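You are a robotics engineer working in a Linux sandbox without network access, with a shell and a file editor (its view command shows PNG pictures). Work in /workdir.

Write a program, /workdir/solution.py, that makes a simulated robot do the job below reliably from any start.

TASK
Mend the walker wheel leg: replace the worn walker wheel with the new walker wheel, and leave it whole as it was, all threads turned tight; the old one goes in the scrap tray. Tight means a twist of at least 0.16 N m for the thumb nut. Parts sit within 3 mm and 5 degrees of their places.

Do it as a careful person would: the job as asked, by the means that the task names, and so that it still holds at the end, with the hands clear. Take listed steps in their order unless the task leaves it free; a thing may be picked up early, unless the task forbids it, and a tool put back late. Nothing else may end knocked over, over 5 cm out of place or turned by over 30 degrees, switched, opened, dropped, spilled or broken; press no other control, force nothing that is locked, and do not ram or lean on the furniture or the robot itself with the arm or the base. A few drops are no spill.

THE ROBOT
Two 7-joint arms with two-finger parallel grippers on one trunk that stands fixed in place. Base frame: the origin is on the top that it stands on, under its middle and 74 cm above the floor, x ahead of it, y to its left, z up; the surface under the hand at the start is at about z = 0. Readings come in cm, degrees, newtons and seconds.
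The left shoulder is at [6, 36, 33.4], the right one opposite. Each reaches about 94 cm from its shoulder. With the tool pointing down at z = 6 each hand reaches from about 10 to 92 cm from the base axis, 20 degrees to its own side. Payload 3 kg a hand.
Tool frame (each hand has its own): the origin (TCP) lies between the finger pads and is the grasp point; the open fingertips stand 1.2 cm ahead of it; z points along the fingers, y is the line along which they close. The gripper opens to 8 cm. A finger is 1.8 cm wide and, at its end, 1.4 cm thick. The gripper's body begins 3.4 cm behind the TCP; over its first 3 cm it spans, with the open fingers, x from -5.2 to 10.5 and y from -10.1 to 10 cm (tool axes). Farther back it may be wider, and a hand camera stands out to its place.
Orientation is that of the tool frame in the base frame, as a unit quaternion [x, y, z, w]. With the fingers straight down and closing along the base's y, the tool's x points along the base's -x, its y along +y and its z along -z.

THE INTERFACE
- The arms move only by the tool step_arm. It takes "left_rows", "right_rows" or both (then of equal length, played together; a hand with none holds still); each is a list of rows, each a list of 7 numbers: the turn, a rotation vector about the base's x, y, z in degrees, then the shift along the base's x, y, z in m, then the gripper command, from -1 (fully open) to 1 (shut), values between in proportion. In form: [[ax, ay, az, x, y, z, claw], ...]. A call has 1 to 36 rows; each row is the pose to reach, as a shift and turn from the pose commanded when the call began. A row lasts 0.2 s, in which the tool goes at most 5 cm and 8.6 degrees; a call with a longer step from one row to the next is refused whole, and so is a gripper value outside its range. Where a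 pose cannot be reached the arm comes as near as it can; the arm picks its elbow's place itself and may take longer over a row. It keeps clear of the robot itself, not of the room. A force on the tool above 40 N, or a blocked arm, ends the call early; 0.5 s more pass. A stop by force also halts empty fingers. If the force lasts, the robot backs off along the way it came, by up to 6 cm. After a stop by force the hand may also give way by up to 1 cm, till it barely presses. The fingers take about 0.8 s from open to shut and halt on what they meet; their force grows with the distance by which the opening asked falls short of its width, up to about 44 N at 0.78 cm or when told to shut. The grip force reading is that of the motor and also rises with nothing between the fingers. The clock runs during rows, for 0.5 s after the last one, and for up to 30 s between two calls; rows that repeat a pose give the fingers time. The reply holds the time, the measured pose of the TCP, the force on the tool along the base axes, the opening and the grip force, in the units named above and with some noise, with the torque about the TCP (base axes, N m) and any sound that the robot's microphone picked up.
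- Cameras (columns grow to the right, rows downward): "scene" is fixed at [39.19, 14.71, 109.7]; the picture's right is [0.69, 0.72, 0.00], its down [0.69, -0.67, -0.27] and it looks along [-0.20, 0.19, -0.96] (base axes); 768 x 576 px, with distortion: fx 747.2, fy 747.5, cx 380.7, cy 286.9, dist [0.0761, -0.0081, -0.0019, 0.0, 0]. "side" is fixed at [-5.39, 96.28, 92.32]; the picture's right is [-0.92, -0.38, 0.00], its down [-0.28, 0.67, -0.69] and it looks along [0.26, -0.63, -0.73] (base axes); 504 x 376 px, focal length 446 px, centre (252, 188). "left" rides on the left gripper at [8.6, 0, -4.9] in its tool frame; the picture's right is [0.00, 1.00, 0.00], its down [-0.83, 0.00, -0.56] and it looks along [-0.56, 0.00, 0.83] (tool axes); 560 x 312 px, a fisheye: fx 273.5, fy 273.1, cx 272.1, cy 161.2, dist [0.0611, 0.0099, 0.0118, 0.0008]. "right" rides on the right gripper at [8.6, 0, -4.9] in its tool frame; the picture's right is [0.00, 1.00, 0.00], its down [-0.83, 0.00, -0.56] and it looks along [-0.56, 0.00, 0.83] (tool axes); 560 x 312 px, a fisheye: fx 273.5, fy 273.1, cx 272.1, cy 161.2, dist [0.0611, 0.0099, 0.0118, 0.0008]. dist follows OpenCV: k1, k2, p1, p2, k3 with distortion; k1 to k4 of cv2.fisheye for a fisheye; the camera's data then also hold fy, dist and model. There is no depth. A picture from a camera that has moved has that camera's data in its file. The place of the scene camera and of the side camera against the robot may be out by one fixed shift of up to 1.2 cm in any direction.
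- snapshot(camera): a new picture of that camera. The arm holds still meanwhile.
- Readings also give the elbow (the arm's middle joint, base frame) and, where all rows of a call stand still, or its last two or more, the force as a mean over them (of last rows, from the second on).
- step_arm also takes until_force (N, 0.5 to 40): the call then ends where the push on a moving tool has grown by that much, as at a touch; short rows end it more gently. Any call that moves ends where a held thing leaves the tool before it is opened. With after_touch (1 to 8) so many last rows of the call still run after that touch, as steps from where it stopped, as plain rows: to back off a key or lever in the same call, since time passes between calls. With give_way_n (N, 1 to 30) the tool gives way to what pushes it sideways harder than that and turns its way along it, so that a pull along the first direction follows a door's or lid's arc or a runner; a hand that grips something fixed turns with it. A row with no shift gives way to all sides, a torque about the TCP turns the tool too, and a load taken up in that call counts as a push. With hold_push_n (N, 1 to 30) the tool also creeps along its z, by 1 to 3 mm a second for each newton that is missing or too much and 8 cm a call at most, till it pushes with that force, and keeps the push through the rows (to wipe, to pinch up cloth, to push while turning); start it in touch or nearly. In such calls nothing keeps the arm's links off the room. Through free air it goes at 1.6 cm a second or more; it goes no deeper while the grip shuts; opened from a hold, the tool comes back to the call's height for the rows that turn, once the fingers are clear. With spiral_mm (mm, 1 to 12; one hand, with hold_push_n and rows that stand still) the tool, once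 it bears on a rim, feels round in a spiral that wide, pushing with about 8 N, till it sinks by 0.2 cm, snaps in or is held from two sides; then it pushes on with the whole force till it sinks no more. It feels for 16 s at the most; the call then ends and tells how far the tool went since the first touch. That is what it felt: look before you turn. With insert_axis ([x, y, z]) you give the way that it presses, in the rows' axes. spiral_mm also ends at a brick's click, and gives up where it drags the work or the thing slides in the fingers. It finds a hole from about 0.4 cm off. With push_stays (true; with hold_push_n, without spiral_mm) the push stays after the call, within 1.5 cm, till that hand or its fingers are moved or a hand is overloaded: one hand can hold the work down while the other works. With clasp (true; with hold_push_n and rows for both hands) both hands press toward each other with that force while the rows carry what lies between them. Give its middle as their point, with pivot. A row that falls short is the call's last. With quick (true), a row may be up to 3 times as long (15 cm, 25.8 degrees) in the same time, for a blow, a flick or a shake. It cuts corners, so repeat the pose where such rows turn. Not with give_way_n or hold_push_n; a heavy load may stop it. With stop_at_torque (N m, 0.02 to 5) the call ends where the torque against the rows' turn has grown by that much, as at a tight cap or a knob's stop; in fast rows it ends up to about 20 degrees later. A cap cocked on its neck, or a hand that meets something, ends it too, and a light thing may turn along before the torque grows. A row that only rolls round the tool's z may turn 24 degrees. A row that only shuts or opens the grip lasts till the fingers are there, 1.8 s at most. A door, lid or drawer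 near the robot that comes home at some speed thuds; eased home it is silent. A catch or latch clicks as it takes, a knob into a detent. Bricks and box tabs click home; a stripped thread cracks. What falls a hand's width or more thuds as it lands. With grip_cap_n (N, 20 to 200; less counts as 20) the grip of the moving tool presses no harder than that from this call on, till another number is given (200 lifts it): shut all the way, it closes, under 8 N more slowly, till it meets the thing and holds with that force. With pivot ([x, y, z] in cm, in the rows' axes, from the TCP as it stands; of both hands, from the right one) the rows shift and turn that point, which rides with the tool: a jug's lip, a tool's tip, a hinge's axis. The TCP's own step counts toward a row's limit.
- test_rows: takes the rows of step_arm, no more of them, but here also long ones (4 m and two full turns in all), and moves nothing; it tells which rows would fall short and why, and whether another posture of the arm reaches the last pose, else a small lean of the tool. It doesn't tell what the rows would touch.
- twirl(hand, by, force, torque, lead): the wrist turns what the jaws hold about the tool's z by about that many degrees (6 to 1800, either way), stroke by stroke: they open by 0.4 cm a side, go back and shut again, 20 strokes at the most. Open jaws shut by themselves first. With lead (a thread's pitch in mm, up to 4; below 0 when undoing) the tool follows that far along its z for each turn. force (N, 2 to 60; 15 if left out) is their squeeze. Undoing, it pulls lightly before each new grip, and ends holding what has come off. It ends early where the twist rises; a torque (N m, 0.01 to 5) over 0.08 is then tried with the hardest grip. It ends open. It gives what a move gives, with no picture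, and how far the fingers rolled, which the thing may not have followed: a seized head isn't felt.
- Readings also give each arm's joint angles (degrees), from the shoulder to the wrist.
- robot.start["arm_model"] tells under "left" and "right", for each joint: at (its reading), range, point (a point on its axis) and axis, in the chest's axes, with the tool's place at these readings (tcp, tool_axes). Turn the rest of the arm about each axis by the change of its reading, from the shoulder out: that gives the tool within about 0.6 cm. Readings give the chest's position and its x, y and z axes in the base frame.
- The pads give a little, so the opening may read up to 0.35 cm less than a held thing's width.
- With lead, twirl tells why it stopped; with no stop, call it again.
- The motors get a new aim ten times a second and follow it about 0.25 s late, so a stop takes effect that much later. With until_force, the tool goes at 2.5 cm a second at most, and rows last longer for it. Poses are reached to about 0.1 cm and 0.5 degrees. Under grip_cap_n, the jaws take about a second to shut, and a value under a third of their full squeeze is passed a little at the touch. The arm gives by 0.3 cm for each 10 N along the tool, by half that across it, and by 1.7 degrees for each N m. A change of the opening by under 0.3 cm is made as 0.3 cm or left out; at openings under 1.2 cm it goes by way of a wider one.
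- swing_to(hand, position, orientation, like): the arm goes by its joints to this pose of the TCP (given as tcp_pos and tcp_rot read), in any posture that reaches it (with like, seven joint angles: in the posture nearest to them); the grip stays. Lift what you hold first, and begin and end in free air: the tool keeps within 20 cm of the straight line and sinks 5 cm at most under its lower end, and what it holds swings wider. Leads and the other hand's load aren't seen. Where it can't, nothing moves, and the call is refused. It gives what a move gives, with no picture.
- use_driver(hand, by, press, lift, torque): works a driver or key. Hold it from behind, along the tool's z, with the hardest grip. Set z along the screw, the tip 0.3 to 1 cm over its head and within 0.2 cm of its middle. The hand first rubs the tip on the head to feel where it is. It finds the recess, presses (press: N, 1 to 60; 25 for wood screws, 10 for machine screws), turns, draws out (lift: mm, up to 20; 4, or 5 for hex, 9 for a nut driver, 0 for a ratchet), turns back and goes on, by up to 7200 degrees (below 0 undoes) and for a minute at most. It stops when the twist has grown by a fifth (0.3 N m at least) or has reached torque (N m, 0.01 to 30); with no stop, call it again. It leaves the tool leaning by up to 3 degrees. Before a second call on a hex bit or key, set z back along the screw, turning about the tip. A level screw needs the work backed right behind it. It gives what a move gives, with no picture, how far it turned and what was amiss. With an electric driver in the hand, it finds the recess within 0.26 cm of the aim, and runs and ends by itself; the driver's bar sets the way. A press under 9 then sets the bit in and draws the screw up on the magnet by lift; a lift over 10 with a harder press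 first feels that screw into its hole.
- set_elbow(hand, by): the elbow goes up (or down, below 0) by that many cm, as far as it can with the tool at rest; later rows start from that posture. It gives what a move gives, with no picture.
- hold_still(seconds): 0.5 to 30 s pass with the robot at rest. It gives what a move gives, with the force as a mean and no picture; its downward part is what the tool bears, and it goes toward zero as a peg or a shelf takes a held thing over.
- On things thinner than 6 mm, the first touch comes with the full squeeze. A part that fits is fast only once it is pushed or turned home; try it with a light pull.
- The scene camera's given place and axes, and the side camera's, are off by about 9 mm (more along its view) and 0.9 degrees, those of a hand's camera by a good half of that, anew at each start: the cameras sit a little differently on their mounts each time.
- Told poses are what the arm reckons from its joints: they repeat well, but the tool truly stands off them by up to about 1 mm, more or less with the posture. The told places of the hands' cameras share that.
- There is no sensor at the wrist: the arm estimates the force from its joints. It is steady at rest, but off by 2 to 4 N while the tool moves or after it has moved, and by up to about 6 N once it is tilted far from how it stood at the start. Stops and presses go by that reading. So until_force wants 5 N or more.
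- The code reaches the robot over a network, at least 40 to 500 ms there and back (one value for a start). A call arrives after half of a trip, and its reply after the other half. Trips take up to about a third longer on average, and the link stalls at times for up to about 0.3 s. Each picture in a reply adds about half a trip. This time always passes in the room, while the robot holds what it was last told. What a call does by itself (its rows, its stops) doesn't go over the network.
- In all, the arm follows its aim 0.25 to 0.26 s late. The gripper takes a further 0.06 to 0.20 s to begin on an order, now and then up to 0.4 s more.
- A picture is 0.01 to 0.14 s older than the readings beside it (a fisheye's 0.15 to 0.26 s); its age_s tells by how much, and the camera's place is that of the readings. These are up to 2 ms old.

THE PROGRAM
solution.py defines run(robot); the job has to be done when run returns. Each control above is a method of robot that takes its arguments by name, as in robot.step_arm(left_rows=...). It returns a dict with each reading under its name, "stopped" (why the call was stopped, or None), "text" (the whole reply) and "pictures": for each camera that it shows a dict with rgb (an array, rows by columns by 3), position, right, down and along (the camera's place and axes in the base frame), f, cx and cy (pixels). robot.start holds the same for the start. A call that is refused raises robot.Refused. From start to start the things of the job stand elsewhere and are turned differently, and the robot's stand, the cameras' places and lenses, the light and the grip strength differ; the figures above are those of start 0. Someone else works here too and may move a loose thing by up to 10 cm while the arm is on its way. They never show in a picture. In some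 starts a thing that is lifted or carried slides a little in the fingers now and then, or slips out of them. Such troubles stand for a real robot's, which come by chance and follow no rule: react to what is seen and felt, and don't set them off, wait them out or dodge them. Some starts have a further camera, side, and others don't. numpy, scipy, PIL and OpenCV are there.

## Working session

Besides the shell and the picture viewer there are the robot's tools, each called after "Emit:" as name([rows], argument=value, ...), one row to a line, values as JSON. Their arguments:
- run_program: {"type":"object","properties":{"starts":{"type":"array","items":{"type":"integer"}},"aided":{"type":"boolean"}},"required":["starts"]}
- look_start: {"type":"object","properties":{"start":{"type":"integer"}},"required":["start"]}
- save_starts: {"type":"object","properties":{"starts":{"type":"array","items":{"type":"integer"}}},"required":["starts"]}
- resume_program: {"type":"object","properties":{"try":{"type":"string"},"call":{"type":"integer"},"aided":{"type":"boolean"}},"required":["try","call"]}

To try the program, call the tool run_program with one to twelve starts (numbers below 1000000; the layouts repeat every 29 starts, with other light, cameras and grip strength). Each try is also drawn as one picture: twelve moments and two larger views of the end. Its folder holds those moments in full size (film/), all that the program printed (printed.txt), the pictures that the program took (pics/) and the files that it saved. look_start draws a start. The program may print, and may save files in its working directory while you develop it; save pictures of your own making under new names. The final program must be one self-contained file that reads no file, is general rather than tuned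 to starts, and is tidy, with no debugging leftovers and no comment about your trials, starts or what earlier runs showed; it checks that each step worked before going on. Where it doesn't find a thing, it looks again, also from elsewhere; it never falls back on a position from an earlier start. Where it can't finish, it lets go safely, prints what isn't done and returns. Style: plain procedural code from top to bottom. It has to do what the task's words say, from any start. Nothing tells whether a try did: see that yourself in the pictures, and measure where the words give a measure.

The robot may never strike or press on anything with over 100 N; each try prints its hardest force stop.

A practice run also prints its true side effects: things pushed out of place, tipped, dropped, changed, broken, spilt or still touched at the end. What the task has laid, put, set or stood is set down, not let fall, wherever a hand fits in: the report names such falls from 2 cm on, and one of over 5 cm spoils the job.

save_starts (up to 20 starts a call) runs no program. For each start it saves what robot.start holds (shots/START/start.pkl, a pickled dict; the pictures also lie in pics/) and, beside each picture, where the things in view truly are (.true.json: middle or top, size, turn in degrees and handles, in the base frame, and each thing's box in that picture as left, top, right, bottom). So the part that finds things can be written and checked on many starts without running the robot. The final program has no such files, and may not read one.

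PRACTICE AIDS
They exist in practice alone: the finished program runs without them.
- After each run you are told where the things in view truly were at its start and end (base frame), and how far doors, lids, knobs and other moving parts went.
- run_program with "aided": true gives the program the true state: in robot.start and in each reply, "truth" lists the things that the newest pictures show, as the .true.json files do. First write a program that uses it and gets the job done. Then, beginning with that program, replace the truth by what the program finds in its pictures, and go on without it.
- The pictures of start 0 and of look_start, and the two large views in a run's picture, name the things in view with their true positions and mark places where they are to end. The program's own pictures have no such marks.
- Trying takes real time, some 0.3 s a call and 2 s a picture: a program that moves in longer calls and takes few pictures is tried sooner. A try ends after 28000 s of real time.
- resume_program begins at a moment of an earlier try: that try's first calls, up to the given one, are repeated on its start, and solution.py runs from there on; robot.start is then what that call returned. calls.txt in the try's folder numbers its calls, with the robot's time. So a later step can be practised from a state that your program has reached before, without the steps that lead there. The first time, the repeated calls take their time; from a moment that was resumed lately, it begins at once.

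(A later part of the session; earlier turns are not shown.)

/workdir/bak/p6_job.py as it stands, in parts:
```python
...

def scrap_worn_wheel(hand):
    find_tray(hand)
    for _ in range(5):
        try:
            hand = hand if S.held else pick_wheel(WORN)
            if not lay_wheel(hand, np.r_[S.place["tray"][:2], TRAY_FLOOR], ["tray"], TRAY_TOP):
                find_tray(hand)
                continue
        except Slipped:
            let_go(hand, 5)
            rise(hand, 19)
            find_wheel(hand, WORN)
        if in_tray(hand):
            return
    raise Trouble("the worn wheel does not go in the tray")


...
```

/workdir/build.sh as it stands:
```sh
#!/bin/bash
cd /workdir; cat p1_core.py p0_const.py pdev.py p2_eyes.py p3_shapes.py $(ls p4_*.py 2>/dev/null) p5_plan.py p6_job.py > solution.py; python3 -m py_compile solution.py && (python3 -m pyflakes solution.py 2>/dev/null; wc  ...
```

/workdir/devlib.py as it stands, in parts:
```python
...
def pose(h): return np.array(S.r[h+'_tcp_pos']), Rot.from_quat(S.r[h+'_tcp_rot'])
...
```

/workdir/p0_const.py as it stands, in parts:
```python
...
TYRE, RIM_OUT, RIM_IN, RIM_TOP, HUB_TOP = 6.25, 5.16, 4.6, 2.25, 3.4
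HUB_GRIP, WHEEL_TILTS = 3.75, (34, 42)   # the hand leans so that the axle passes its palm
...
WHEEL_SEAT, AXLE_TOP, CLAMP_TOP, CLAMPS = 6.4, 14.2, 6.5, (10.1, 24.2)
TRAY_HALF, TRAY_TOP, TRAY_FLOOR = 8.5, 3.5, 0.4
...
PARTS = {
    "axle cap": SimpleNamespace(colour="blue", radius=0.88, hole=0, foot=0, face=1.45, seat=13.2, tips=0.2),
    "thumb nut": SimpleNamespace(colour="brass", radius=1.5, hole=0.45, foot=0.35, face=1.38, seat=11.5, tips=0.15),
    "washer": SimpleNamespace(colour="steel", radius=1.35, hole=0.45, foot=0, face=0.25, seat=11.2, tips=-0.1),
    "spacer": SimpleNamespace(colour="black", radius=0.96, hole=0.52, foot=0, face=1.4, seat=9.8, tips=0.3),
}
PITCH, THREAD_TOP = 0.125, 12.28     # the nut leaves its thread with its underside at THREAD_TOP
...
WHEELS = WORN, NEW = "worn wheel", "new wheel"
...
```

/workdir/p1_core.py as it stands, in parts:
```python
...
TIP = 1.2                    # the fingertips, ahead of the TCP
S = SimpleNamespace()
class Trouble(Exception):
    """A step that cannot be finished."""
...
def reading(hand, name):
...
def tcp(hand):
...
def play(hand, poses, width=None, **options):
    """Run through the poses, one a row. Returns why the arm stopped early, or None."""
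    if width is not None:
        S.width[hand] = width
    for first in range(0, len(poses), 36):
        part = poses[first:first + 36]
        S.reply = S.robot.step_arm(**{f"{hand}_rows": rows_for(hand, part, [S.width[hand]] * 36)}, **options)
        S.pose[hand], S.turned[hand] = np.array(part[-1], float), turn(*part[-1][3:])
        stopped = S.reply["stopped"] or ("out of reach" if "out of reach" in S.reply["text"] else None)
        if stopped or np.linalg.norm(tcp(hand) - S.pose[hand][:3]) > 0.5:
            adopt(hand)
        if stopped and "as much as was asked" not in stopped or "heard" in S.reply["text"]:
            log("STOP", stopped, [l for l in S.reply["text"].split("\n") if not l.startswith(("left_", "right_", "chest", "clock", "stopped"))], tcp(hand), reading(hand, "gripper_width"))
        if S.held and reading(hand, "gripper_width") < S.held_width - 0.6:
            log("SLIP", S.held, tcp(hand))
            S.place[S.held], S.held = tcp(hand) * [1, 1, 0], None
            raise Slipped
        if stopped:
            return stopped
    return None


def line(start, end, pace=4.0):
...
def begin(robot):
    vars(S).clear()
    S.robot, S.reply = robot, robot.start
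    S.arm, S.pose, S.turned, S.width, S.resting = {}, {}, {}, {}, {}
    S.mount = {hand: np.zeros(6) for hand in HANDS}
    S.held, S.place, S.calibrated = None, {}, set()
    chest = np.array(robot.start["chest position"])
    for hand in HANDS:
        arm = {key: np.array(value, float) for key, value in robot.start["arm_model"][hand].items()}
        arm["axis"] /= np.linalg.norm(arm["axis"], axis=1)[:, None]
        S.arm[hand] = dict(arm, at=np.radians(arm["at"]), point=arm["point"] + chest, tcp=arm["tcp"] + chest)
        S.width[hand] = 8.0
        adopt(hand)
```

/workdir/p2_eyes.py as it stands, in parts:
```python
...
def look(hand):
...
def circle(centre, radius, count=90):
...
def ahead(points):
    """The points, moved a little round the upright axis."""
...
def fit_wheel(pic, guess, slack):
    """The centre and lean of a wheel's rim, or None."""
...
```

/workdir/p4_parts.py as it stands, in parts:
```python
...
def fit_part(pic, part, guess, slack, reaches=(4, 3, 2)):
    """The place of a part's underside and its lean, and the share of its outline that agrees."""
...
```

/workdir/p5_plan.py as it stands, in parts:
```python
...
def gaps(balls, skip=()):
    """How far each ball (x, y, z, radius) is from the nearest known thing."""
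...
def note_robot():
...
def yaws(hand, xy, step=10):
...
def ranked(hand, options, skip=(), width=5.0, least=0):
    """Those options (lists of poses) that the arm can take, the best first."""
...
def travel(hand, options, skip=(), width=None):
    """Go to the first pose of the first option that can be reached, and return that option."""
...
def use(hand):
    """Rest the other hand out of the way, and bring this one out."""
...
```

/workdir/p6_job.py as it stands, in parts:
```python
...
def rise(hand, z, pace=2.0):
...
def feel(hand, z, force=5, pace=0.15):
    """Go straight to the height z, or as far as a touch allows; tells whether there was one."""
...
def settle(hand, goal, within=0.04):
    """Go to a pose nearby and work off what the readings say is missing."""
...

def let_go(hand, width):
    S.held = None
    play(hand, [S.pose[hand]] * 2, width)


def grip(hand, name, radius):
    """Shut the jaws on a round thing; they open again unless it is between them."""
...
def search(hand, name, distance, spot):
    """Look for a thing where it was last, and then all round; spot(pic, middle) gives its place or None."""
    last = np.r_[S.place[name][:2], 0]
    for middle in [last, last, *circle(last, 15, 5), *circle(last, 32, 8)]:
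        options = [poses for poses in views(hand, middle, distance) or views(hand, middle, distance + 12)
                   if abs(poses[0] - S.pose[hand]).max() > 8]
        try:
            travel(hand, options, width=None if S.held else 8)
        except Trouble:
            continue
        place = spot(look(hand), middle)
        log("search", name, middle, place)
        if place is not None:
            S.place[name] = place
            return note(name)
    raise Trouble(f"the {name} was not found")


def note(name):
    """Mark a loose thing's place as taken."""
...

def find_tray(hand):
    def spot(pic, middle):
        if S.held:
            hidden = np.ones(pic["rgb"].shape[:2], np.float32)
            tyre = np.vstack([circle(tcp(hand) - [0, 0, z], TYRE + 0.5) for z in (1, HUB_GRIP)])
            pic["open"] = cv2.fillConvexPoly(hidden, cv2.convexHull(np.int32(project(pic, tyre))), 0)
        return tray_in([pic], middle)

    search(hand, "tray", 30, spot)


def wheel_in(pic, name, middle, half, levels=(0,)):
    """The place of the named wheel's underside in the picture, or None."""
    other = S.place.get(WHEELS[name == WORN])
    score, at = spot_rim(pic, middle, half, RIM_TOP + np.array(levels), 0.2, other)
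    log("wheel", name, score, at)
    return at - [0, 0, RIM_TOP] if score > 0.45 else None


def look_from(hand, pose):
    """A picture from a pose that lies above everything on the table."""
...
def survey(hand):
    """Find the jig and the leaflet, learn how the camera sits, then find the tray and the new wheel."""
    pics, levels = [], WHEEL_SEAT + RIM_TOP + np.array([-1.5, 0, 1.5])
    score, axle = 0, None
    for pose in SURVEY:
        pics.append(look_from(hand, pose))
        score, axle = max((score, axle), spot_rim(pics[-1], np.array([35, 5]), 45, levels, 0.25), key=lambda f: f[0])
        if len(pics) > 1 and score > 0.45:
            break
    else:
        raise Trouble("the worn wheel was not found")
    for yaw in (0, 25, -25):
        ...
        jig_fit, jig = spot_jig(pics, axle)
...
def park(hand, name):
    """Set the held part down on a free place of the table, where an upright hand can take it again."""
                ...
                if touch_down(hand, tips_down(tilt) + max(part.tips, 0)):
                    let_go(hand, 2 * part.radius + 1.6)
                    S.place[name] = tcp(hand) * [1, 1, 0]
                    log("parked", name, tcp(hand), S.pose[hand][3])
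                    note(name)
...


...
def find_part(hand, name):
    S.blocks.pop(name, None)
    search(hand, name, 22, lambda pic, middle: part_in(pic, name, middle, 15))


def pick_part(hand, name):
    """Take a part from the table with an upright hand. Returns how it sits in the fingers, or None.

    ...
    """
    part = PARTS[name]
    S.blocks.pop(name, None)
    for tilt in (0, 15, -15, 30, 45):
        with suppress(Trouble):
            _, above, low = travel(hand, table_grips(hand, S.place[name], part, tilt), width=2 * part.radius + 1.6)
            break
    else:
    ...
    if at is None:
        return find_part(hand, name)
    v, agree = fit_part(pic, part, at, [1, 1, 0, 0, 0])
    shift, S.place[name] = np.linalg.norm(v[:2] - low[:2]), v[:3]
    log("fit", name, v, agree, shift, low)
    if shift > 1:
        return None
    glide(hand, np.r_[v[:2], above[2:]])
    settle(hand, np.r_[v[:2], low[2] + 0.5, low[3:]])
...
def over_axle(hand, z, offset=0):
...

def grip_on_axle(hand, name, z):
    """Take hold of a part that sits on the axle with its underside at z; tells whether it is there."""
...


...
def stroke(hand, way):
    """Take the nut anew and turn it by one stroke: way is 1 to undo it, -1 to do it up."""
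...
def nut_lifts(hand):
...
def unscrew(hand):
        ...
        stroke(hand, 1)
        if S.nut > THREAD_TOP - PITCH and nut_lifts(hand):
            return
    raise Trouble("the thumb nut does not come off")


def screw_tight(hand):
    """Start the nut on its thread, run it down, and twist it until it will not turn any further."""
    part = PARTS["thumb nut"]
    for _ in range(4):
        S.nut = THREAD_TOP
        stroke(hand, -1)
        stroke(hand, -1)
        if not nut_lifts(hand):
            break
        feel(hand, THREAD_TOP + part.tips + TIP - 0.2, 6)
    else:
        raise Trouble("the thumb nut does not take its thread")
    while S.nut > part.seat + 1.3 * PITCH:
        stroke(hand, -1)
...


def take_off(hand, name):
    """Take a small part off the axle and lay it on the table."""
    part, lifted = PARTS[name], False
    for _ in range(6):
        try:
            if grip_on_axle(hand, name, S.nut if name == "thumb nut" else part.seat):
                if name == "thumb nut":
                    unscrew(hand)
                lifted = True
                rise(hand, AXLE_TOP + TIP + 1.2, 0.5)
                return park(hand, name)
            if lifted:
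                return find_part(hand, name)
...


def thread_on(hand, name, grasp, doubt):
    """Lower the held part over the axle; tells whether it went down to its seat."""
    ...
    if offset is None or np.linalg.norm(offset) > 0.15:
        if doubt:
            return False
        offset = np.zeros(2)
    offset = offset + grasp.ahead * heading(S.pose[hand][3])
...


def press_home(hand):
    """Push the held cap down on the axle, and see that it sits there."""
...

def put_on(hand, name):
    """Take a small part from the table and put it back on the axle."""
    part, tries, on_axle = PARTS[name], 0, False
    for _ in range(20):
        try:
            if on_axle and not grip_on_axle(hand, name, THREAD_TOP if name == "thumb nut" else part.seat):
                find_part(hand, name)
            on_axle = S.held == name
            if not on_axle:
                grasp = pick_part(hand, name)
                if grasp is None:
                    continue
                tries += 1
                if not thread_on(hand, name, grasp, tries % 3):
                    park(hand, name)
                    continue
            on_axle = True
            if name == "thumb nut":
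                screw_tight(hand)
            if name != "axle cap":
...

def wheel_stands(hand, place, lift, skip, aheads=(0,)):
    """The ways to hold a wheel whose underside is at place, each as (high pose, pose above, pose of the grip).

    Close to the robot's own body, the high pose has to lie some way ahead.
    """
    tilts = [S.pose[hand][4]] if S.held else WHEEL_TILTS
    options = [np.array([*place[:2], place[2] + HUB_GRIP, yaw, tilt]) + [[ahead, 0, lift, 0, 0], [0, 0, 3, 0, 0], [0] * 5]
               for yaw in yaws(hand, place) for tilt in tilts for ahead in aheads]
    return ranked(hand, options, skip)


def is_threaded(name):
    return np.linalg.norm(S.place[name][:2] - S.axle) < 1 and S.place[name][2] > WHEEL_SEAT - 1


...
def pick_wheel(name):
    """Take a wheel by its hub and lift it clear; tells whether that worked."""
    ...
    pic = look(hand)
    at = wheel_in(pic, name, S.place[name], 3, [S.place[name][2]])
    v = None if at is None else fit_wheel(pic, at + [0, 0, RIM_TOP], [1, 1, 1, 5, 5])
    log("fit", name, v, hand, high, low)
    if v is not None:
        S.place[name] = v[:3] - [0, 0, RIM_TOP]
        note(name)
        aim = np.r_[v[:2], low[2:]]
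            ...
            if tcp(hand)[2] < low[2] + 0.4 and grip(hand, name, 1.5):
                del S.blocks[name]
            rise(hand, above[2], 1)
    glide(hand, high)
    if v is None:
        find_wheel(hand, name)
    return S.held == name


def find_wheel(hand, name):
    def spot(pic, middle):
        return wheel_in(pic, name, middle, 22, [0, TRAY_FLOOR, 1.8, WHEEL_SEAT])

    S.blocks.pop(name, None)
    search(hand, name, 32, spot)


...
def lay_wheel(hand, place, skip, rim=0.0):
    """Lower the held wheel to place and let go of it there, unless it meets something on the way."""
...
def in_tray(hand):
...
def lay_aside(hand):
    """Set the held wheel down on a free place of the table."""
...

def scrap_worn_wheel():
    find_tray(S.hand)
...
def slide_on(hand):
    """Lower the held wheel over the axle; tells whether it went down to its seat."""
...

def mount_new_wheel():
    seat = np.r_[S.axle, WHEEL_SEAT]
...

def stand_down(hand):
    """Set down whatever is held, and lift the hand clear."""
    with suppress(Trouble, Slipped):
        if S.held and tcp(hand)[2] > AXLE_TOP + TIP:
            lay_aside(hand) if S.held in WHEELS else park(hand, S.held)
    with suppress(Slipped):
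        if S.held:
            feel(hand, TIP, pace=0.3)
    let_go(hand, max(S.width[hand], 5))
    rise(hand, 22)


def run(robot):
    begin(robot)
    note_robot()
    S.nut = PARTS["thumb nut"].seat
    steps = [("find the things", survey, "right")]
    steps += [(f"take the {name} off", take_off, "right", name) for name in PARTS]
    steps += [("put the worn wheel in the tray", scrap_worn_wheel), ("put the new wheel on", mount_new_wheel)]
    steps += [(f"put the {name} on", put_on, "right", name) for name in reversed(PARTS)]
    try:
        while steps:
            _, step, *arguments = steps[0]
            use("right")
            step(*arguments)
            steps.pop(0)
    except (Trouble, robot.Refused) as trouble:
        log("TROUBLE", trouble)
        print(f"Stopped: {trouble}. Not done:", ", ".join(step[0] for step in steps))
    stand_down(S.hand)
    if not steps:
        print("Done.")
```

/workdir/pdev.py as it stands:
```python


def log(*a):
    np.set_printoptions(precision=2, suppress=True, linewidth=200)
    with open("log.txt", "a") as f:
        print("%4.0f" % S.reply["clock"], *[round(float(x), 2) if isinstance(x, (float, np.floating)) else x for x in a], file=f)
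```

```bash
cd /workdir && cat > ed.py <<'E'
def sub(f,a,b,n=1):
    s=open(f).read(); assert s.count(a)>=1,(f,a); assert n!=1 or s.count(a)==1,(f,a,s.count(a)); open(f,'w').write(s.replace(a,b))
def fn(f,name,new):
    """replace top-level function name by new text ('' deletes)"""
    import re
    s=open(f).read()
    m=re.search(r'^def %s\(.*?(?=^def |^# -----|^class |\Z)'%name,s,re.S|re.M); assert m,name
    last=m.end()==len(s)
    open(f,'w').write(s[:m.start()]+(new.strip('\n')+('\n' if last else '\n\n\n') if new else '')+s[m.end():])
E
python3 - <<'E'
from ed import *
J='p6_job.py'
fn(J,'glide','''
def glide(hand, goal, pace=2.0):
    if play(hand, line(S.pose[hand], goal, pace) + [goal]) not in (None, "out of reach"):
        raise Trouble(f"the {hand} hand was stopped on its way")
''')
fn(J,'let_go','''
def let_go(hand, width):
    if S.held:
        S.place[S.held], S.held = tcp(hand) * [1, 1, 0], None
    play(hand, [S.pose[hand]] * 2, width)
''')
sub(J,'''    for middle in [last, last, *circle(last, 15, 5), *circle(last, 32, 8)]:
        options''','''    others = [other for other in S.blocks if other not in ("bench", "robot")]
    around = np.vstack([circle(last, 15, 5), circle(last, 32, 8)])
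    for middle in [last, last, *around[gaps(np.c_[around, np.zeros(len(around))], others) > 0]]:
        options''')
sub(J,'''def wheel_in(pic, name, middle, half, levels=(0,)):''','''def wheel_in(pic, name, middle, half, levels=(0,), least=0.45):''')
sub(J,'''if score > 0.45 else None


def look_from''','''if score > least else None


def look_from''')
sub(J,'''    score, axle = 0, None
''','''    score, axle = 0, None
    rise(hand, 32)
''')
sub(J,'''            find_tray(hand)
        note(name)
''','''            find_tray(hand)
        note(name)
    S.place.update({name: np.r_[S.axle, 0] for name in PARTS})
    return True
''')
sub(J,'''                    let_go(hand, 2 * part.radius + 1.6)
                    S.place[name] = tcp(hand) * [1, 1, 0]
''','''                    let_go(hand, 2 * part.radius + 1.6)
''')
sub(J,'''    S.blocks.pop(name, None)
    search(hand, name, 22,''','''    search(hand, name, 22,''')
sub(J,'''    part = PARTS[name]
    S.blocks.pop(name, None)
    for tilt in''','''    part = PARTS[name]
    if name not in S.blocks:
        find_part(hand, name)
    del S.blocks[name]
    for tilt in''')
sub(J,'''        return find_part(hand, name)
    v, agree = fit_part(pic, part, at''','''        return None
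    v, agree = fit_part(pic, part, at''')
sub(J,'''    if shift > 1:
        return None
''','''    if shift > 1:
        return note(name)
''')
fn(J,'grip_on_axle','''
def by_axle(name):
    return np.linalg.norm(S.place[name][:2] - S.axle) < 2


def grip_on_axle(hand, name):
    """Take hold of a part that sits on the axle; tells whether it is there."""
    part = PARTS[name]
    travel(hand, [[over_axle(hand, 17)]], ["axle"], 2 * part.radius + 1.6)
    settle(hand, over_axle(hand, 16.6), 0.06)
    feel(hand, (S.nut if name == "thumb nut" else part.seat) + part.tips + TIP, 8, 0.5)
    if grip(hand, name, part.radius):
        return True
    rise(hand, 17)
    return False
''')
sub(J,'''and nut_lifts(hand):
            return
''','''and nut_lifts(hand):
            S.nut = THREAD_TOP
            return
''')
sub(J,'''def screw_tight(hand):
    """Start the nut on its thread, run it down, and twist it until it will not turn any further."""
    part = PARTS["thumb nut"]
    for _ in range(4):
        S.nut = THREAD_TOP
        stroke(hand, -1)
        stroke(hand, -1)
        if not nut_lifts(hand):
            break
        feel(hand, THREAD_TOP + part.tips + TIP - 0.2, 6)
    else:
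        raise Trouble("the thumb nut does not take its thread")
''','''def start_thread(hand):
    for _ in range(4):
        stroke(hand, -1)
        stroke(hand, -1)
        if not nut_lifts(hand):
            return
        S.nut = THREAD_TOP
        feel(hand, THREAD_TOP + PARTS["thumb nut"].tips + TIP - 0.2, 6)
    raise Trouble("the thumb nut does not take its thread")


def screw_tight(hand):
    """Run the nut down its thread, and twist it until it will not turn any further."""
    part = PARTS["thumb nut"]
    if S.nut > THREAD_TOP - PITCH:
        start_thread(hand)
''')
fn(J,'take_off','''
def take_off(hand, name):
    """Take a small part off the axle and lay it on the table."""
    if by_axle(name) and grip_on_axle(hand, name):
        if name == "thumb nut":
            unscrew(hand)
        rise(hand, AXLE_TOP + TIP + 1.2, 0.5)
        park(hand, name)
    else:
        find_part(hand, name)
    return True
''')
sub(J,'def thread_on(hand, name, grasp, doubt):','def thread_on(hand, name, grasp):')
sub(J,'''        if doubt:
            return False
''','''        S.doubts += 1
        if S.doubts % 3:
            return False
''')
fn(J,'put_on','''
def put_on(hand, name):
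    """Take a small part from the table and put it back on the axle."""
    if not (by_axle(name) and grip_on_axle(hand, name)):
        grasp = pick_part(hand, name)
        if grasp is None:
            return False
        if not thread_on(hand, name, grasp):
            park(hand, name)
            return False
    S.doubts = 0
    if name == "axle cap":
        return press_home(hand)
    if name == "thumb nut":
        screw_tight(hand)
    let_go(hand, 2 * PARTS[name].radius + 1.2)
    rise(hand, 18)
    return True
''')
fn(J,'wheel_stands','''
def wheel_stands(hand, place, lift, skip, aheads=(0,)):
    """The ways to hold a wheel whose underside is at place, each as (high pose, pose above, pose of the grip).

    Close to the robot's own body, the high pose has to lie some way ahead.
    """
    found = []
    for tilt in [S.pose[hand][4]] if S.held else WHEEL_TILTS:
        grips = [np.array([*place[:2], place[2] + HUB_GRIP, yaw, tilt]) for yaw in yaws(hand, place)]
        options = [pose + [[ahead, 0, lift, 0, 0], [0, 0, 3, 0, 0], [0] * 5] for pose in grips for ahead in aheads]
        found += ranked(hand, options, skip)[:20]
    return found
''')
sub(J,'''    return np.linalg.norm(S.place[name][:2] - S.axle) < 1 and S.place[name][2] > WHEEL_SEAT - 1''','''    return by_axle(name) and S.place[name][2] > WHEEL_SEAT - 1''')
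sub(J,'''    at = wheel_in(pic, name, S.place[name], 3, [S.place[name][2]])''','''    at = wheel_in(pic, name, S.place[name], 3, [S.place[name][2]], 0.25)''')
sub(J,'''    if v is not None:
        S.place[name] = v[:3] - [0, 0, RIM_TOP]
''','''    del S.blocks[name]
    if v is not None:
        S.place[name] = v[:3] - [0, 0, RIM_TOP]
''')
sub(J,'''    glide(hand, high)
    if v is None:
        find_wheel(hand, name)
    return S.held == name''','''    glide(hand, high)
    return S.held == name''')
fn(J,'find_wheel','''
def find_wheel(hand, name):
    """Look for a wheel, unless its place is known."""
    if name not in S.blocks:
        search(hand, name, 32, lambda pic, middle: wheel_in(pic, name, middle, 22, [0, 1.8, WHEEL_SEAT]))
''')
fn(J,'scrap_worn_wheel','''
def scrap_worn_wheel(hand):
    find_tray(hand)
    if not S.held:
        find_wheel(hand, WORN)
        if np.linalg.norm(S.place[WORN][:2] - S.place["tray"][:2]) < 3.2 and in_tray(hand):
            return True
        if not pick_wheel(WORN):
            return False
    return lay_wheel(S.hand, np.r_[S.place["tray"][:2], TRAY_FLOOR], ["tray"], TRAY_TOP) and in_tray(S.hand)
''')
fn(J,'mount_new_wheel','''
def is_mounted(hand):
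    seat = np.r_[S.axle, WHEEL_SEAT]
    v = fit_wheel(look(hand), seat + [0, 0, RIM_TOP], [1, 1, 1, 5, 5])
    log("mounted", v)
    if v is None or np.linalg.norm(v[:3] - seat - [0, 0, RIM_TOP]) > 0.5:
        return False
    S.place[NEW] = seat
    note(NEW)
    return True


def mount_new_wheel(hand):
    find_wheel(hand, NEW)
    if is_threaded(NEW) and is_mounted(hand):
        return True
    if not pick_wheel(NEW):
        return False
    if slide_on(S.hand):
        return is_mounted(S.hand)
    lay_aside(S.hand)
    return False
''')
fn(J,'stand_down','''
def stand_down(hand):
    """Set down whatever is held, and lift the hand clear."""
    with suppress(Trouble, Slipped):
        if np.linalg.norm(tcp(hand)[:2] - S.axle) > 2:
            if S.held in WHEELS:
                lay_aside(hand)
            elif S.held:
                park(hand, S.held)
    with suppress(Trouble, Slipped):
        if S.held:
            feel(hand, TIP, pace=0.3)
    if not S.width[hand]:
        let_go(hand, reading(hand, "gripper_width") + 1.6)
    with suppress(Trouble):
        rise(hand, 19)


def carry_out(step, *arguments):
    """Try a step, each time from a safe state, until it tells that it has worked."""
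    troubles = 0
    for _ in range(20):
        try:
            use(S.hand if S.held else "right")
            if step(S.hand, *arguments):
                return
        except Slipped:
            stand_down(S.hand)
        except (Trouble, S.robot.Refused) as trouble:
            log("TROUBLE", trouble)
            troubles += 1
            if troubles == 3:
                raise
            stand_down(S.hand)
    raise Trouble("many tries have failed")
''')
fn(J,'run','''
def run(robot):
    begin(robot)
    note_robot()
    steps = [("find the things", survey)]
    steps += [(f"take the {name} off", take_off, name) for name in PARTS]
    steps += [("put the worn wheel in the tray", scrap_worn_wheel), ("put the new wheel on", mount_new_wheel)]
    steps += [(f"put the {name} on", put_on, name) for name in reversed(PARTS)]
    try:
        while steps:
            carry_out(*steps[0][1:])
            steps.pop(0)
    except (Trouble, robot.Refused) as trouble:
        print(f"Stopped: {trouble}. Not done:", ", ".join(step[0] for step in steps))
    stand_down(S.hand)
    if not steps:
        print("Done.")
''')
sub('p1_core.py','''    S.held, S.place, S.calibrated = None, {}, set()
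''','''    S.hand, S.held, S.place, S.calibrated = "right", None, {}, set()
    S.axle, S.nut, S.doubts = np.zeros(2), PARTS["thumb nut"].seat, 0
''')
E
./build.sh
```

```text
1431 solution.py
```

```bash
cd /workdir && python3 - <<'E'
from ed import *
sub('p6_job.py','''        if np.linalg.norm(tcp(hand)[:2] - S.axle) > 2:
            if S.held in WHEELS:
                lay_aside(hand)
            elif S.held:
                park(hand, S.held)
''','''        beside, over = np.linalg.norm(tcp(hand)[:2] - S.axle) > 2, tcp(hand)[2] - AXLE_TOP
        if S.held in WHEELS and (beside or over > HUB_GRIP):
            lay_aside(hand)
        elif S.held in PARTS and (beside or over > TIP + 0.3):
            park(hand, S.held)
''')
E
./build.sh
```

```text
1431 solution.py
```

Emit:
run_program(starts=[87,90,81,82,64,96,89,92,94,72,73,75])

```text
start 87: the program ran to its end; ended at 965 s after 529 calls; force stops 0; side effects: none; picture: runs/025_start87/film.png
truly, at the start (base frame, cm): new walker wheel middle [4.1, 16.4, 1.7], turned 166.0 degrees; spacer bush middle [31.0, 39.0, 10.5], turned -90.0 degrees; axle washer middle [31.0, 39.0, 11.3], turned -90.0 degrees; thumb nut middle [31.0, 39.0, 12.2], turned -90.0 degrees; axle cap middle [31.0, 39.0, 14.1], turned -90.0 degrees; worn walker wheel middle [31.0, 39.0, 8.1], turned -90.0 degrees; scrap top [25.8, 19.0, 0.4], turned -177.0 degrees; wheel leaflet middle [53.4, 54.6, 13.3], turned -99.0 degrees; knurled knob middle [36.0, -6.0, 1.0], turned -90.0 degrees
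truly, at the end (base frame, cm): new walker wheel middle [31.0, 39.0, 8.1], turned 145.0 degrees; spacer bush middle [31.0, 39.1, 10.5], turned 35.0 degrees; axle washer middle [31.0, 39.1, 11.3], turned -86.0 degrees; thumb nut middle [31.0, 39.0, 12.2], turned -171.0 degrees; axle cap middle [31.0, 39.0, 14.1], turned -89.0 degrees; worn walker wheel middle [25.8, 19.0, 2.1], turned -94.0 degrees; scrap top [25.8, 19.0, 0.4], turned -177.0 degrees; peg board middle [18.5, 55.0, 0.9], turned -90.0 degrees; scrap tray middle [25.8, 19.0, 1.8], turned -177.0 degrees; wheel leaflet middle [53.4, 54.6, 13.3], turned -99.0 degrees; tablet stand middle [73.1, 76.7, 54.5], turned 85.0 degrees
Done.

start 90: the program ran to its end; ended at 616 s after 350 calls; force stops 0; side effects: none; picture: runs/025_start90/film.png
truly, at the start (base frame, cm): new walker wheel middle [3.6, 17.5, 1.7], turned 146.0 degrees; spacer bush middle [31.0, 19.0, 10.5], turned -90.0 degrees; axle washer middle [31.0, 19.0, 11.3], turned -90.0 degrees; thumb nut middle [31.0, 19.0, 12.2], turned -90.0 degrees; axle cap middle [31.0, 19.0, 14.1], turned -90.0 degrees; worn walker wheel middle [31.0, 19.0, 8.1], turned -90.0 degrees; scrap top [35.1, -1.8, 0.4], turned -107.0 degrees; wheel leaflet middle [53.5, 33.1, 13.3], turned -93.0 degrees; scrap tray middle [35.1, -1.8, 1.8], turned -107.0 degrees; peg board middle [18.5, 35.0, 0.9], turned -90.0 degrees
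truly, at the end (base frame, cm): new walker wheel middle [31.0, 19.1, 8.1], turned 88.0 degrees; spacer bush middle [31.0, 19.0, 10.5], turned -92.0 degrees; axle washer middle [31.0, 19.0, 11.3], turned -108.0 degrees; thumb nut middle [31.0, 19.0, 12.2], turned 51.0 degrees; axle cap middle [31.0, 19.0, 14.1], turned -60.0 degrees; worn walker wheel middle [35.0, -1.8, 2.1], turned -86.0 degrees; scrap top [35.1, -1.8, 0.4], turned -107.0 degrees; peg board middle [18.5, 35.0, 0.9], turned -90.0 degrees; scrap tray middle [35.1, -1.8, 1.8], turned -107.0 degrees; wheel leaflet middle [53.5, 33.1, 13.3], turned -93.0 degrees
Done.

start 81: the program ran to its end; ended at 779 s after 452 calls; force stops 0; side effects: none; picture: runs/025_start81/film.png
truly, at the start (base frame, cm): new walker wheel middle [11.1, -21.2, 1.7], turned -156.0 degrees; spacer bush middle [36.0, -1.0, 10.5], turned -90.0 degrees; axle washer middle [36.0, -1.0, 11.3], turned -90.0 degrees; thumb nut middle [36.0, -1.0, 12.2], turned -90.0 degrees; axle cap middle [36.0, -1.0, 14.1], turned -90.0 degrees; worn walker wheel middle [36.0, -1.0, 8.1], turned -90.0 degrees; scrap top [32.7, -16.6, 0.4], turned -101.0 degrees; wheel leaflet middle [55.4, 13.4, 13.3], turned -89.0 degrees; knurled knob middle [41.0, -46.0, 1.0], turned -90.0 degrees
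truly, at the end (base frame, cm): new walker wheel middle [36.0, -1.0, 8.1], turned 94.0 degrees; spacer bush middle [36.0, -1.1, 10.5], turned -91.0 degrees; axle washer middle [36.0, -0.9, 11.3], turned -109.0 degrees; thumb nut middle [36.0, -1.0, 12.2], turned 49.0 degrees; axle cap middle [36.0, -1.0, 14.1], turned -93.0 degrees; worn walker wheel middle [32.8, -16.5, 2.1], turned -163.0 degrees; scrap top [32.7, -16.6, 0.4], turned -101.0 degrees; scrap tray middle [32.7, -16.6, 1.8], turned -101.0 degrees; wheel leaflet middle [55.4, 13.4, 13.3], turned -89.0 degrees; peg board middle [23.5, 15.0, 0.9], turned -90.0 degrees
Done.

start 82: the program ran to its end; ended at 447 s after 274 calls; force stops 0; side effects: none; picture: runs/025_start82/film.png
truly, at the start (base frame, cm): new walker wheel middle [5.9, -18.8, 1.7], turned 86.0 degrees; spacer bush middle [36.0, 4.0, 10.5], turned -90.0 degrees; axle washer middle [36.0, 4.0, 11.3], turned -90.0 degrees; thumb nut middle [36.0, 4.0, 12.2], turned -90.0 degrees; axle cap middle [36.0, 4.0, 14.1], turned -90.0 degrees; worn walker wheel middle [36.0, 4.0, 8.1], turned -90.0 degrees; scrap top [40.6, -22.2, 0.4], turned -105.0 degrees; wheel leaflet middle [57.7, 18.2, 13.3], turned -95.0 degrees; knurled knob middle [41.0, -41.0, 1.0], turned -90.0 degrees; scrap tray middle [40.6, -22.2, 1.8], turned -105.0 degrees; window lid middle [33.0, -42.5, 1.2], turned -90.0 degrees; cup wheel middle [41.5, -55.5, 1.5], turned -50.0 degrees; alarm lens middle [25.0, -44.5, 1.2], turned -90.0 degrees
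truly, at the end (base frame, cm): new walker wheel middle [36.0, 4.0, 8.1], turned 159.0 degrees; spacer bush middle [36.0, 4.0, 10.5], turned 86.0 degrees; axle washer middle [36.0, 4.1, 11.3], turned -91.0 degrees; thumb nut middle [24.0, 9.8, 1.7], turned -82.0 degrees; axle cap middle [18.0, 0.0, 0.9], turned -147.0 degrees; worn walker wheel middle [40.6, -22.2, 2.1], turned -102.0 degrees; scrap top [40.6, -22.2, 0.4], turned -105.0 degrees; peg board middle [23.5, 20.0, 0.9], turned -90.0 degrees; wheel leaflet middle [57.7, 18.2, 13.3], turned -95.0 degrees; scrap tray middle [40.6, -22.2, 1.8], turned -105.0 degrees
Stopped: the thumb nut lies out of reach. Not done: put the thumb nut on, put the axle cap on

start 64: the program ran to its end; ended at 741 s after 415 calls; force stops 0; side effects: none; picture: runs/025_start64/film.png
truly, at the start (base frame, cm): new walker wheel middle [8.2, -18.1, 1.7], turned -55.0 degrees; spacer bush middle [36.0, -6.0, 10.5], turned -90.0 degrees; axle washer middle [36.0, -6.0, 11.3], turned -90.0 degrees; thumb nut middle [36.0, -6.0, 12.2], turned -90.0 degrees; axle cap middle [36.0, -6.0, 14.1], turned -90.0 degrees; worn walker wheel middle [36.0, -6.0, 8.1], turned -90.0 degrees; scrap top [52.4, -27.3, 0.4], turned -94.0 degrees; wheel leaflet middle [55.4, 4.5, 13.3], turned -89.0 degrees; scrap tray middle [52.4, -27.3, 1.8], turned -94.0 degrees; knurled knob middle [41.0, -51.0, 1.0], turned -90.0 degrees; window lid middle [33.0, -52.5, 1.2], turned -90.0 degrees
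truly, at the end (base frame, cm): new walker wheel middle [36.0, -6.0, 8.1], turned -51.0 degrees; spacer bush middle [36.0, -5.9, 10.5], turned -90.0 degrees; axle washer middle [36.1, -6.0, 11.3], turned -102.0 degrees; thumb nut middle [36.0, -6.0, 12.2], turned -162.0 degrees; axle cap middle [36.0, -6.0, 14.1], turned -90.0 degrees; worn walker wheel middle [52.4, -27.2, 2.1], turned 136.0 degrees; scrap top [52.4, -27.3, 0.4], turned -94.0 degrees; wheel leaflet middle [55.4, 4.5, 13.3], turned -89.0 degrees; peg board middle [23.5, 10.0, 0.9], turned -90.0 degrees; scrap tray middle [52.4, -27.3, 1.8], turned -94.0 degrees
Done.

start 96: the program ran to its end; ended at 782 s after 452 calls; force stops 0; side effects: none; picture: runs/025_start96/film.png
truly, at the start (base frame, cm): new walker wheel middle [8.1, -17.4, 1.7], turned -132.0 degrees; spacer bush middle [31.0, -1.0, 10.5], turned -90.0 degrees; axle washer middle [31.0, -1.0, 11.3], turned -90.0 degrees; thumb nut middle [31.0, -1.0, 12.2], turned -90.0 degrees; axle cap middle [31.0, -1.0, 14.1], turned -90.0 degrees; worn walker wheel middle [31.0, -1.0, 8.1], turned -90.0 degrees; scrap top [37.2, -20.5, 0.4], turned 105.0 degrees; wheel leaflet middle [52.8, 14.7, 13.3], turned -85.0 degrees; knurled knob middle [36.0, -46.0, 1.0], turned -90.0 degrees; cup wheel middle [36.5, -60.5, 1.5], turned -50.0 degrees; window lid middle [28.0, -47.5, 1.2], turned -90.0 degrees; scrap tray middle [37.2, -20.5, 1.8], turned 105.0 degrees
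truly, at the end (base frame, cm): new walker wheel middle [31.0, -1.0, 8.1], turned -137.0 degrees; spacer bush middle [31.0, -1.0, 10.5], turned -93.0 degrees; axle washer middle [31.1, -1.0, 11.3], turned -90.0 degrees; thumb nut middle [31.0, -1.0, 12.2], turned 27.0 degrees; axle cap middle [31.0, -1.0, 14.1], turned -92.0 degrees; worn walker wheel middle [37.3, -20.6, 2.1], turned -88.0 degrees; scrap top [37.2, -20.5, 0.4], turned 105.0 degrees; scrap tray middle [37.2, -20.5, 1.8], turned 105.0 degrees; peg board middle [18.5, 15.0, 0.9], turned -90.0 degrees; wheel leaflet middle [52.8, 14.7, 13.3], turned -85.0 degrees
Done.

start 89: the program ran to its end; ended at 700 s after 400 calls; force stops 0; side effects: none; picture: runs/025_start89/film.png
truly, at the start (base frame, cm): new walker wheel middle [24.0, 8.3, 1.7], turned -161.0 degrees; spacer bush middle [36.0, 14.0, 10.5], turned -90.0 degrees; axle washer middle [36.0, 14.0, 11.3], turned -90.0 degrees; thumb nut middle [36.0, 14.0, 12.2], turned -90.0 degrees; axle cap middle [36.0, 14.0, 14.1], turned -90.0 degrees; worn walker wheel middle [36.0, 14.0, 8.1], turned -90.0 degrees; scrap top [38.2, -12.6, 0.4], turned -109.0 degrees; wheel leaflet middle [56.3, 25.7, 13.3], turned -96.0 degrees; peg board middle [23.5, 30.0, 0.9], turned -90.0 degrees; scrap tray middle [38.2, -12.6, 1.8], turned -109.0 degrees
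truly, at the end (base frame, cm): new walker wheel middle [36.0, 14.0, 8.1], turned -160.0 degrees; spacer bush middle [36.0, 14.1, 10.5], turned -98.0 degrees; axle washer middle [36.1, 14.1, 11.3], turned -91.0 degrees; thumb nut middle [36.0, 14.0, 12.2], turned 76.0 degrees; axle cap middle [36.0, 14.0, 14.1], turned -91.0 degrees; worn walker wheel middle [38.2, -12.6, 2.1], turned -93.0 degrees; scrap top [38.3, -12.6, 0.4], turned -109.0 degrees; wheel leaflet middle [56.3, 25.7, 13.3], turned -96.0 degrees; peg board middle [23.5, 30.0, 0.9], turned -90.0 degrees; scrap tray middle [38.3, -12.6, 1.8], turned -109.0 degrees
Done.

start 92: the program ran to its end; ended at 647 s after 362 calls; force stops 1, the hardest at 40 N; side effects: none; picture: runs/025_start92/film.png
truly, at the start (base frame, cm): new walker wheel middle [20.4, -20.2, 1.7], turned -116.0 degrees; spacer bush middle [36.0, 4.0, 10.5], turned -90.0 degrees; axle washer middle [36.0, 4.0, 11.3], turned -90.0 degrees; thumb nut middle [36.0, 4.0, 12.2], turned -90.0 degrees; axle cap middle [36.0, 4.0, 14.1], turned -90.0 degrees; worn walker wheel middle [36.0, 4.0, 8.1], turned -90.0 degrees; scrap top [45.2, -15.3, 0.4], turned -65.0 degrees; tablet stand middle [78.1, 41.7, 54.5], turned 85.0 degrees; wheel leaflet middle [57.8, 21.7, 13.3], turned -80.0 degrees; tablet computer middle [79.8, 41.6, 57.1], turned 85.0 degrees; scrap tray middle [45.2, -15.3, 1.8], turned -65.0 degrees; knurled knob middle [41.0, -41.0, 1.0], turned -90.0 degrees
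truly, at the end (base frame, cm): new walker wheel middle [36.0, 4.0, 8.1], turned -47.0 degrees; spacer bush middle [36.0, 4.1, 10.5], turned -92.0 degrees; axle washer middle [36.0, 4.1, 11.3], turned -60.0 degrees; thumb nut middle [36.0, 4.0, 12.2], turned 53.0 degrees; axle cap middle [36.0, 4.0, 14.1], turned -95.0 degrees; worn walker wheel middle [45.1, -15.1, 2.1], turned -85.0 degrees; scrap top [45.2, -15.3, 0.4], turned -65.0 degrees; peg board middle [23.5, 20.0, 0.9], turned -90.0 degrees; scrap tray middle [45.2, -15.3, 1.8], turned -65.0 degrees; wheel leaflet middle [57.8, 21.7, 13.3], turned -80.0 degrees
Done.

start 94: the program ran to its end; ended at 662 s after 358 calls; force stops 0; side effects: none; picture: runs/025_start94/film.png
truly, at the start (base frame, cm): new walker wheel middle [15.7, -10.7, 1.7], turned -174.0 degrees; spacer bush middle [36.0, 4.0, 10.5], turned -90.0 degrees; axle washer middle [36.0, 4.0, 11.3], turned -90.0 degrees; thumb nut middle [36.0, 4.0, 12.2], turned -90.0 degrees; axle cap middle [36.0, 4.0, 14.1], turned -90.0 degrees; worn walker wheel middle [36.0, 4.0, 8.1], turned -90.0 degrees; scrap top [40.8, -18.0, 0.4], turned -75.0 degrees; wheel leaflet middle [61.3, 26.5, 13.3], turned -91.0 degrees; scrap tray middle [40.8, -18.0, 1.8], turned -75.0 degrees; knurled knob middle [41.0, -41.0, 1.0], turned -90.0 degrees; window lid middle [33.0, -42.5, 1.2], turned -90.0 degrees; alarm lens middle [25.0, -44.5, 1.2], turned -90.0 degrees; cup wheel middle [41.5, -55.5, 1.5], turned -50.0 degrees
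truly, at the end (base frame, cm): new walker wheel middle [36.0, 4.1, 8.1], turned -170.0 degrees; spacer bush middle [36.0, 4.0, 10.5], turned -119.0 degrees; axle washer middle [36.0, 4.1, 11.3], turned -91.0 degrees; thumb nut middle [36.0, 4.0, 12.2], turned 63.0 degrees; axle cap middle [36.0, 4.0, 14.1], turned -92.0 degrees; worn walker wheel middle [40.8, -18.0, 2.1], turned -85.0 degrees; scrap top [40.8, -18.0, 0.4], turned -75.0 degrees; peg board middle [23.5, 20.0, 0.9], turned -90.0 degrees; scrap tray middle [40.8, -18.0, 1.8], turned -75.0 degrees; wheel leaflet middle [61.3, 26.5, 13.3], turned -91.0 degrees
Done.

start 72: the program ran to its end; ended at 734 s after 394 calls; force stops 0; side effects: none; picture: runs/025_start72/film.png
truly, at the start (base frame, cm): new walker wheel middle [9.5, -16.2, 1.7], turned 15.0 degrees; spacer bush middle [36.0, 9.0, 10.5], turned -90.0 degrees; axle washer middle [36.0, 9.0, 11.3], turned -90.0 degrees; thumb nut middle [36.0, 9.0, 12.2], turned -90.0 degrees; axle cap middle [36.0, 9.0, 14.1], turned -90.0 degrees; worn walker wheel middle [36.0, 9.0, 8.1], turned -90.0 degrees; scrap top [36.9, -13.2, 0.4], turned -58.0 degrees; wheel leaflet middle [61.1, 18.6, 13.3], turned -90.0 degrees; knurled knob middle [41.0, -36.0, 1.0], turned -90.0 degrees; scrap tray middle [36.9, -13.2, 1.8], turned -58.0 degrees; window lid middle [33.0, -37.5, 1.2], turned -90.0 degrees
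truly, at the end (base frame, cm): new walker wheel middle [36.0, 9.0, 8.1], turned 75.0 degrees; spacer bush middle [36.0, 9.0, 10.5], turned -91.0 degrees; axle washer middle [36.0, 9.1, 11.3], turned -116.0 degrees; thumb nut middle [36.0, 9.0, 12.2], turned -65.0 degrees; axle cap middle [36.0, 9.0, 14.1], turned -91.0 degrees; worn walker wheel middle [37.0, -13.2, 2.1], turned -90.0 degrees; scrap top [36.9, -13.2, 0.4], turned -58.0 degrees; peg board middle [23.5, 25.0, 0.9], turned -90.0 degrees; wheel leaflet middle [61.1, 18.6, 13.3], turned -90.0 degrees; scrap tray middle [36.9, -13.2, 1.8], turned -58.0 degrees
Done.

start 73: the program ran to its end; ended at 704 s after 442 calls; force stops 0; side effects: none; picture: runs/025_start73/film.png
truly, at the start (base frame, cm): new walker wheel middle [12.3, -18.9, 1.7], turned -41.0 degrees; spacer bush middle [36.0, 4.0, 10.5], turned -90.0 degrees; axle washer middle [36.0, 4.0, 11.3], turned -90.0 degrees; thumb nut middle [36.0, 4.0, 12.2], turned -90.0 degrees; axle cap middle [36.0, 4.0, 14.1], turned -90.0 degrees; worn walker wheel middle [36.0, 4.0, 8.1], turned -90.0 degrees; scrap top [53.5, -17.5, 0.4], turned -60.0 degrees; tablet stand middle [78.1, 41.7, 54.5], turned 85.0 degrees; wheel leaflet middle [56.7, 21.3, 13.3], turned -87.0 degrees; knurled knob middle [41.0, -41.0, 1.0], turned -90.0 degrees; scrap tray middle [53.5, -17.5, 1.8], turned -60.0 degrees; cup wheel middle [41.5, -55.5, 1.5], turned -50.0 degrees; window lid middle [33.0, -42.5, 1.2], turned -90.0 degrees
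truly, at the end (base frame, cm): new walker wheel middle [36.0, 4.0, 8.1], turned 47.0 degrees; spacer bush middle [36.0, 4.0, 10.5], turned -46.0 degrees; axle washer middle [36.1, 4.1, 11.3], turned -137.0 degrees; thumb nut middle [36.0, 4.0, 12.2], turned 51.0 degrees; axle cap middle [36.0, 4.0, 14.1], turned -47.0 degrees; worn walker wheel middle [53.6, -17.4, 2.1], turned -72.0 degrees; scrap top [53.5, -17.5, 0.4], turned -60.0 degrees; peg board middle [23.5, 20.0, 0.9], turned -90.0 degrees; wheel leaflet middle [56.7, 21.3, 13.3], turned -87.0 degrees; scrap tray middle [53.5, -17.5, 1.8], turned -60.0 degrees
Done.

start 75: the program ran to its end; ended at 754 s after 418 calls; force stops 0; side effects: none; picture: runs/025_start75/film.png
truly, at the start (base frame, cm): new walker wheel middle [12.9, -13.1, 1.7], turned 164.0 degrees; spacer bush middle [36.0, -6.0, 10.5], turned -90.0 degrees; axle washer middle [36.0, -6.0, 11.3], turned -90.0 degrees; thumb nut middle [36.0, -6.0, 12.2], turned -90.0 degrees; axle cap middle [36.0, -6.0, 14.1], turned -90.0 degrees; worn walker wheel middle [36.0, -6.0, 8.1], turned -90.0 degrees; scrap top [35.4, -21.9, 0.4], turned -75.0 degrees; wheel leaflet middle [55.6, 11.7, 13.3], turned -93.0 degrees
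truly, at the end (base frame, cm): new walker wheel middle [36.0, -6.0, 8.1], turned 166.0 degrees; spacer bush middle [36.0, -6.1, 10.5], turned -123.0 degrees; axle washer middle [36.0, -5.9, 11.3], turned -89.0 degrees; thumb nut middle [36.0, -6.0, 12.2], turned 137.0 degrees; axle cap middle [36.0, -6.0, 14.1], turned -114.0 degrees; worn walker wheel middle [35.3, -21.9, 2.1], turned -169.0 degrees; scrap top [35.4, -21.9, 0.4], turned -75.0 degrees; scrap tray middle [35.4, -21.9, 1.8], turned -75.0 degrees; peg board middle [23.5, 10.0, 0.9], turned -90.0 degrees; wheel leaflet middle [55.6, 11.7, 13.3], turned -93.0 degrees
Done.
```

```bash
cd /workdir && mkdir -p bak3 && cp p*.py solution.py bak3/ && ./lg.sh 025 82 | grep -v TEST | grep -i "nut\|SLIP\|TROUBLE\|parked\|STOP"; for r in runs/025_*; do echo "$r: $(grep -c TEST $r/log.txt) tests; $(grep 'SLIP\|TROUBLE\|swing\|STOP\|caught' $r/log.txt | cut -c1-90 | tr '\n' ';' | tr -s ' ')"; done
```

```text
 38 STOP None ["", 'heard: pop'] [36.09 4.02 16.63] 1.71
 52 parked axle cap [18.09 0.05 1.44] 41.37
 178 STOP stopped in row 36 (right hand): the held thing left the tool; ["", 'heard: thud'] [19.14 11.07 10.11] 0.0
 178 SLIP thumb nut [19.14 11.07 10.11]
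 183 part thumb nut 0.66 [24.74 9.48 0. ]
 183 search thumb nut [19.14 11.07 0. ] [24.74 9.48 0. ]
 212 parked washer [12.07 10.06 1.22] -7.68
 241 parked spacer [44.07 -7.96 1.55] 171.74
 437 TROUBLE the thumb nut lies out of reach
 441 part thumb nut 0.78 [23.97 10. 0. ]
 441 search thumb nut [24.74 9.48 0. ] [23.97 10. 0. ]
 441 TROUBLE the thumb nut lies out of reach
 445 part thumb nut 0.86 [24.18 9.89 0. ]
 445 search thumb nut [23.97 10. 0. ] [24.18 9.89 0. ]
 445 TROUBLE the thumb nut lies out of reach
runs/025_start64: 4 tests;  43 STOP None ["right joints allow a turn about the tool's z of: [170.0, -160.0]", 'heard; 719 STOP stopped in row 3 (right hand): the force on the tool changed by as much as was a;
runs/025_start72: 0 tests;  41 STOP None ["right joints allow a turn about the tool's z of: [160.0, -200.0]", 'heard; 257 swing [ 38.8 -31.9 3.1 142.6 1.9 69.2 -1.8] None; 516 STOP stopped in row 4 (right hand): the held thing left the tool; the commanded pose ; 516 SLIP thumb nut [12. 10.9 7.17]; 728 STOP None ["right joints allow a turn about the tool's z of: [200.0, -170.0]", 'heard;
runs/025_start73: 0 tests;  36 STOP None ["right joints allow a turn about the tool's z of: [160.0, -200.0]", 'heard; 699 STOP None ["right joints allow a turn about the tool's z of: [160.0, -200.0]", 'heard;
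runs/025_start75: 6 tests;  42 STOP None ["right joints allow a turn about the tool's z of: [160.0, -160.0]", 'heard; 748 STOP stopped in row 12 (right hand): the force on the tool changed by as much as was ;
runs/025_start81: 3 tests;  39 STOP None ["right joints allow a turn about the tool's z of: [160.0, -160.0]", 'heard; 389 swing [ 0.8 -31.7 1.2 142.5 0.6 69.4 -0.5] None; 430 swing [ 40.6 -31.9 3.9 142.7 2.2 69. -1.7] None; 774 STOP None ["right joints allow a turn about the tool's z of: [160.0, -170.0]", 'heard;
runs/025_start82: 4 tests;  38 STOP None ["right joints allow a turn about the tool's z of: [160.0, -200.0]", 'heard; 178 STOP stopped in row 36 (right hand): the held thing left the tool; the commanded pose; 178 SLIP thumb nut [19.14 11.07 10.11]; 437 TROUBLE the thumb nut lies out of reach; 441 TROUBLE the thumb nut lies out of reach; 445 TROUBLE the thumb nut lies out of reach;
runs/025_start87: 13 tests;  49 STOP None ["right joints allow a turn about the tool's z of: [60.0, -180.0]", 'heard:; 265 swing [ 40.7 -32. 3.8 142.6 2.1 69.3 -1.7] None; 554 STOP stopped in row 12 (right hand): the held thing left the tool; the commanded pose; 554 SLIP washer [48.97 19.12 10.58]; 959 STOP None ["right joints allow a turn about the tool's z of: [10.0, -180.0]", 'heard:;
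runs/025_start89: 0 tests;  37 STOP None ["right joints allow a turn about the tool's z of: [170.0, -200.0]", 'heard; 221 swing [ 40.4 -31.9 3.9 142.6 2.4 69.3 -2.2] None; 694 STOP None ["right joints allow a turn about the tool's z of: [200.0, -200.0]", 'heard;
runs/025_start90: 8 tests;  39 STOP None ["right joints allow a turn about the tool's z of: [170.0, -200.0]", 'heard; 330 swing [ 40.5 -31.9 3.8 142.6 2.4 69.1 -2.1] None; 610 STOP None ["right joints allow a turn about the tool's z of: [190.0, -200.0]", 'heard;
runs/025_start92: 0 tests;  38 STOP None ["right joints allow a turn about the tool's z of: [160.0, -200.0]", 'heard; 391 STOP stopped in row 8 (right hand): the force on the tool passed its limit at 40 N (t; 641 STOP None ["right joints allow a turn about the tool's z of: [160.0, -200.0]", 'heard;
runs/025_start94: 0 tests;  41 STOP None ["right joints allow a turn about the tool's z of: [160.0, -200.0]", 'heard; 656 STOP None ["right joints allow a turn about the tool's z of: [160.0, -200.0]", 'heard;
runs/025_start96: 0 tests;  40 STOP None ["right joints allow a turn about the tool's z of: [200.0, -160.0]", 'heard; 408 swing [ 40.5 -31.7 3.9 142.4 2.2 69.4 -2.1] None; 452 swing [ 40.6 -32. 3.7 142.6 2.3 69.2 -1.8] None; 471 STOP out of reach ['right hand out of reach, approached as far as the arm can: row 3 ; 572 STOP stopped in row 4 (right hand): the held thing left the tool; the commanded pose ; 572 SLIP thumb nut [17.01 -5.05 7.14]; 777 STOP None ["right joints allow a turn about the tool's z of: [160.0, -160.0]", 'heard;
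```

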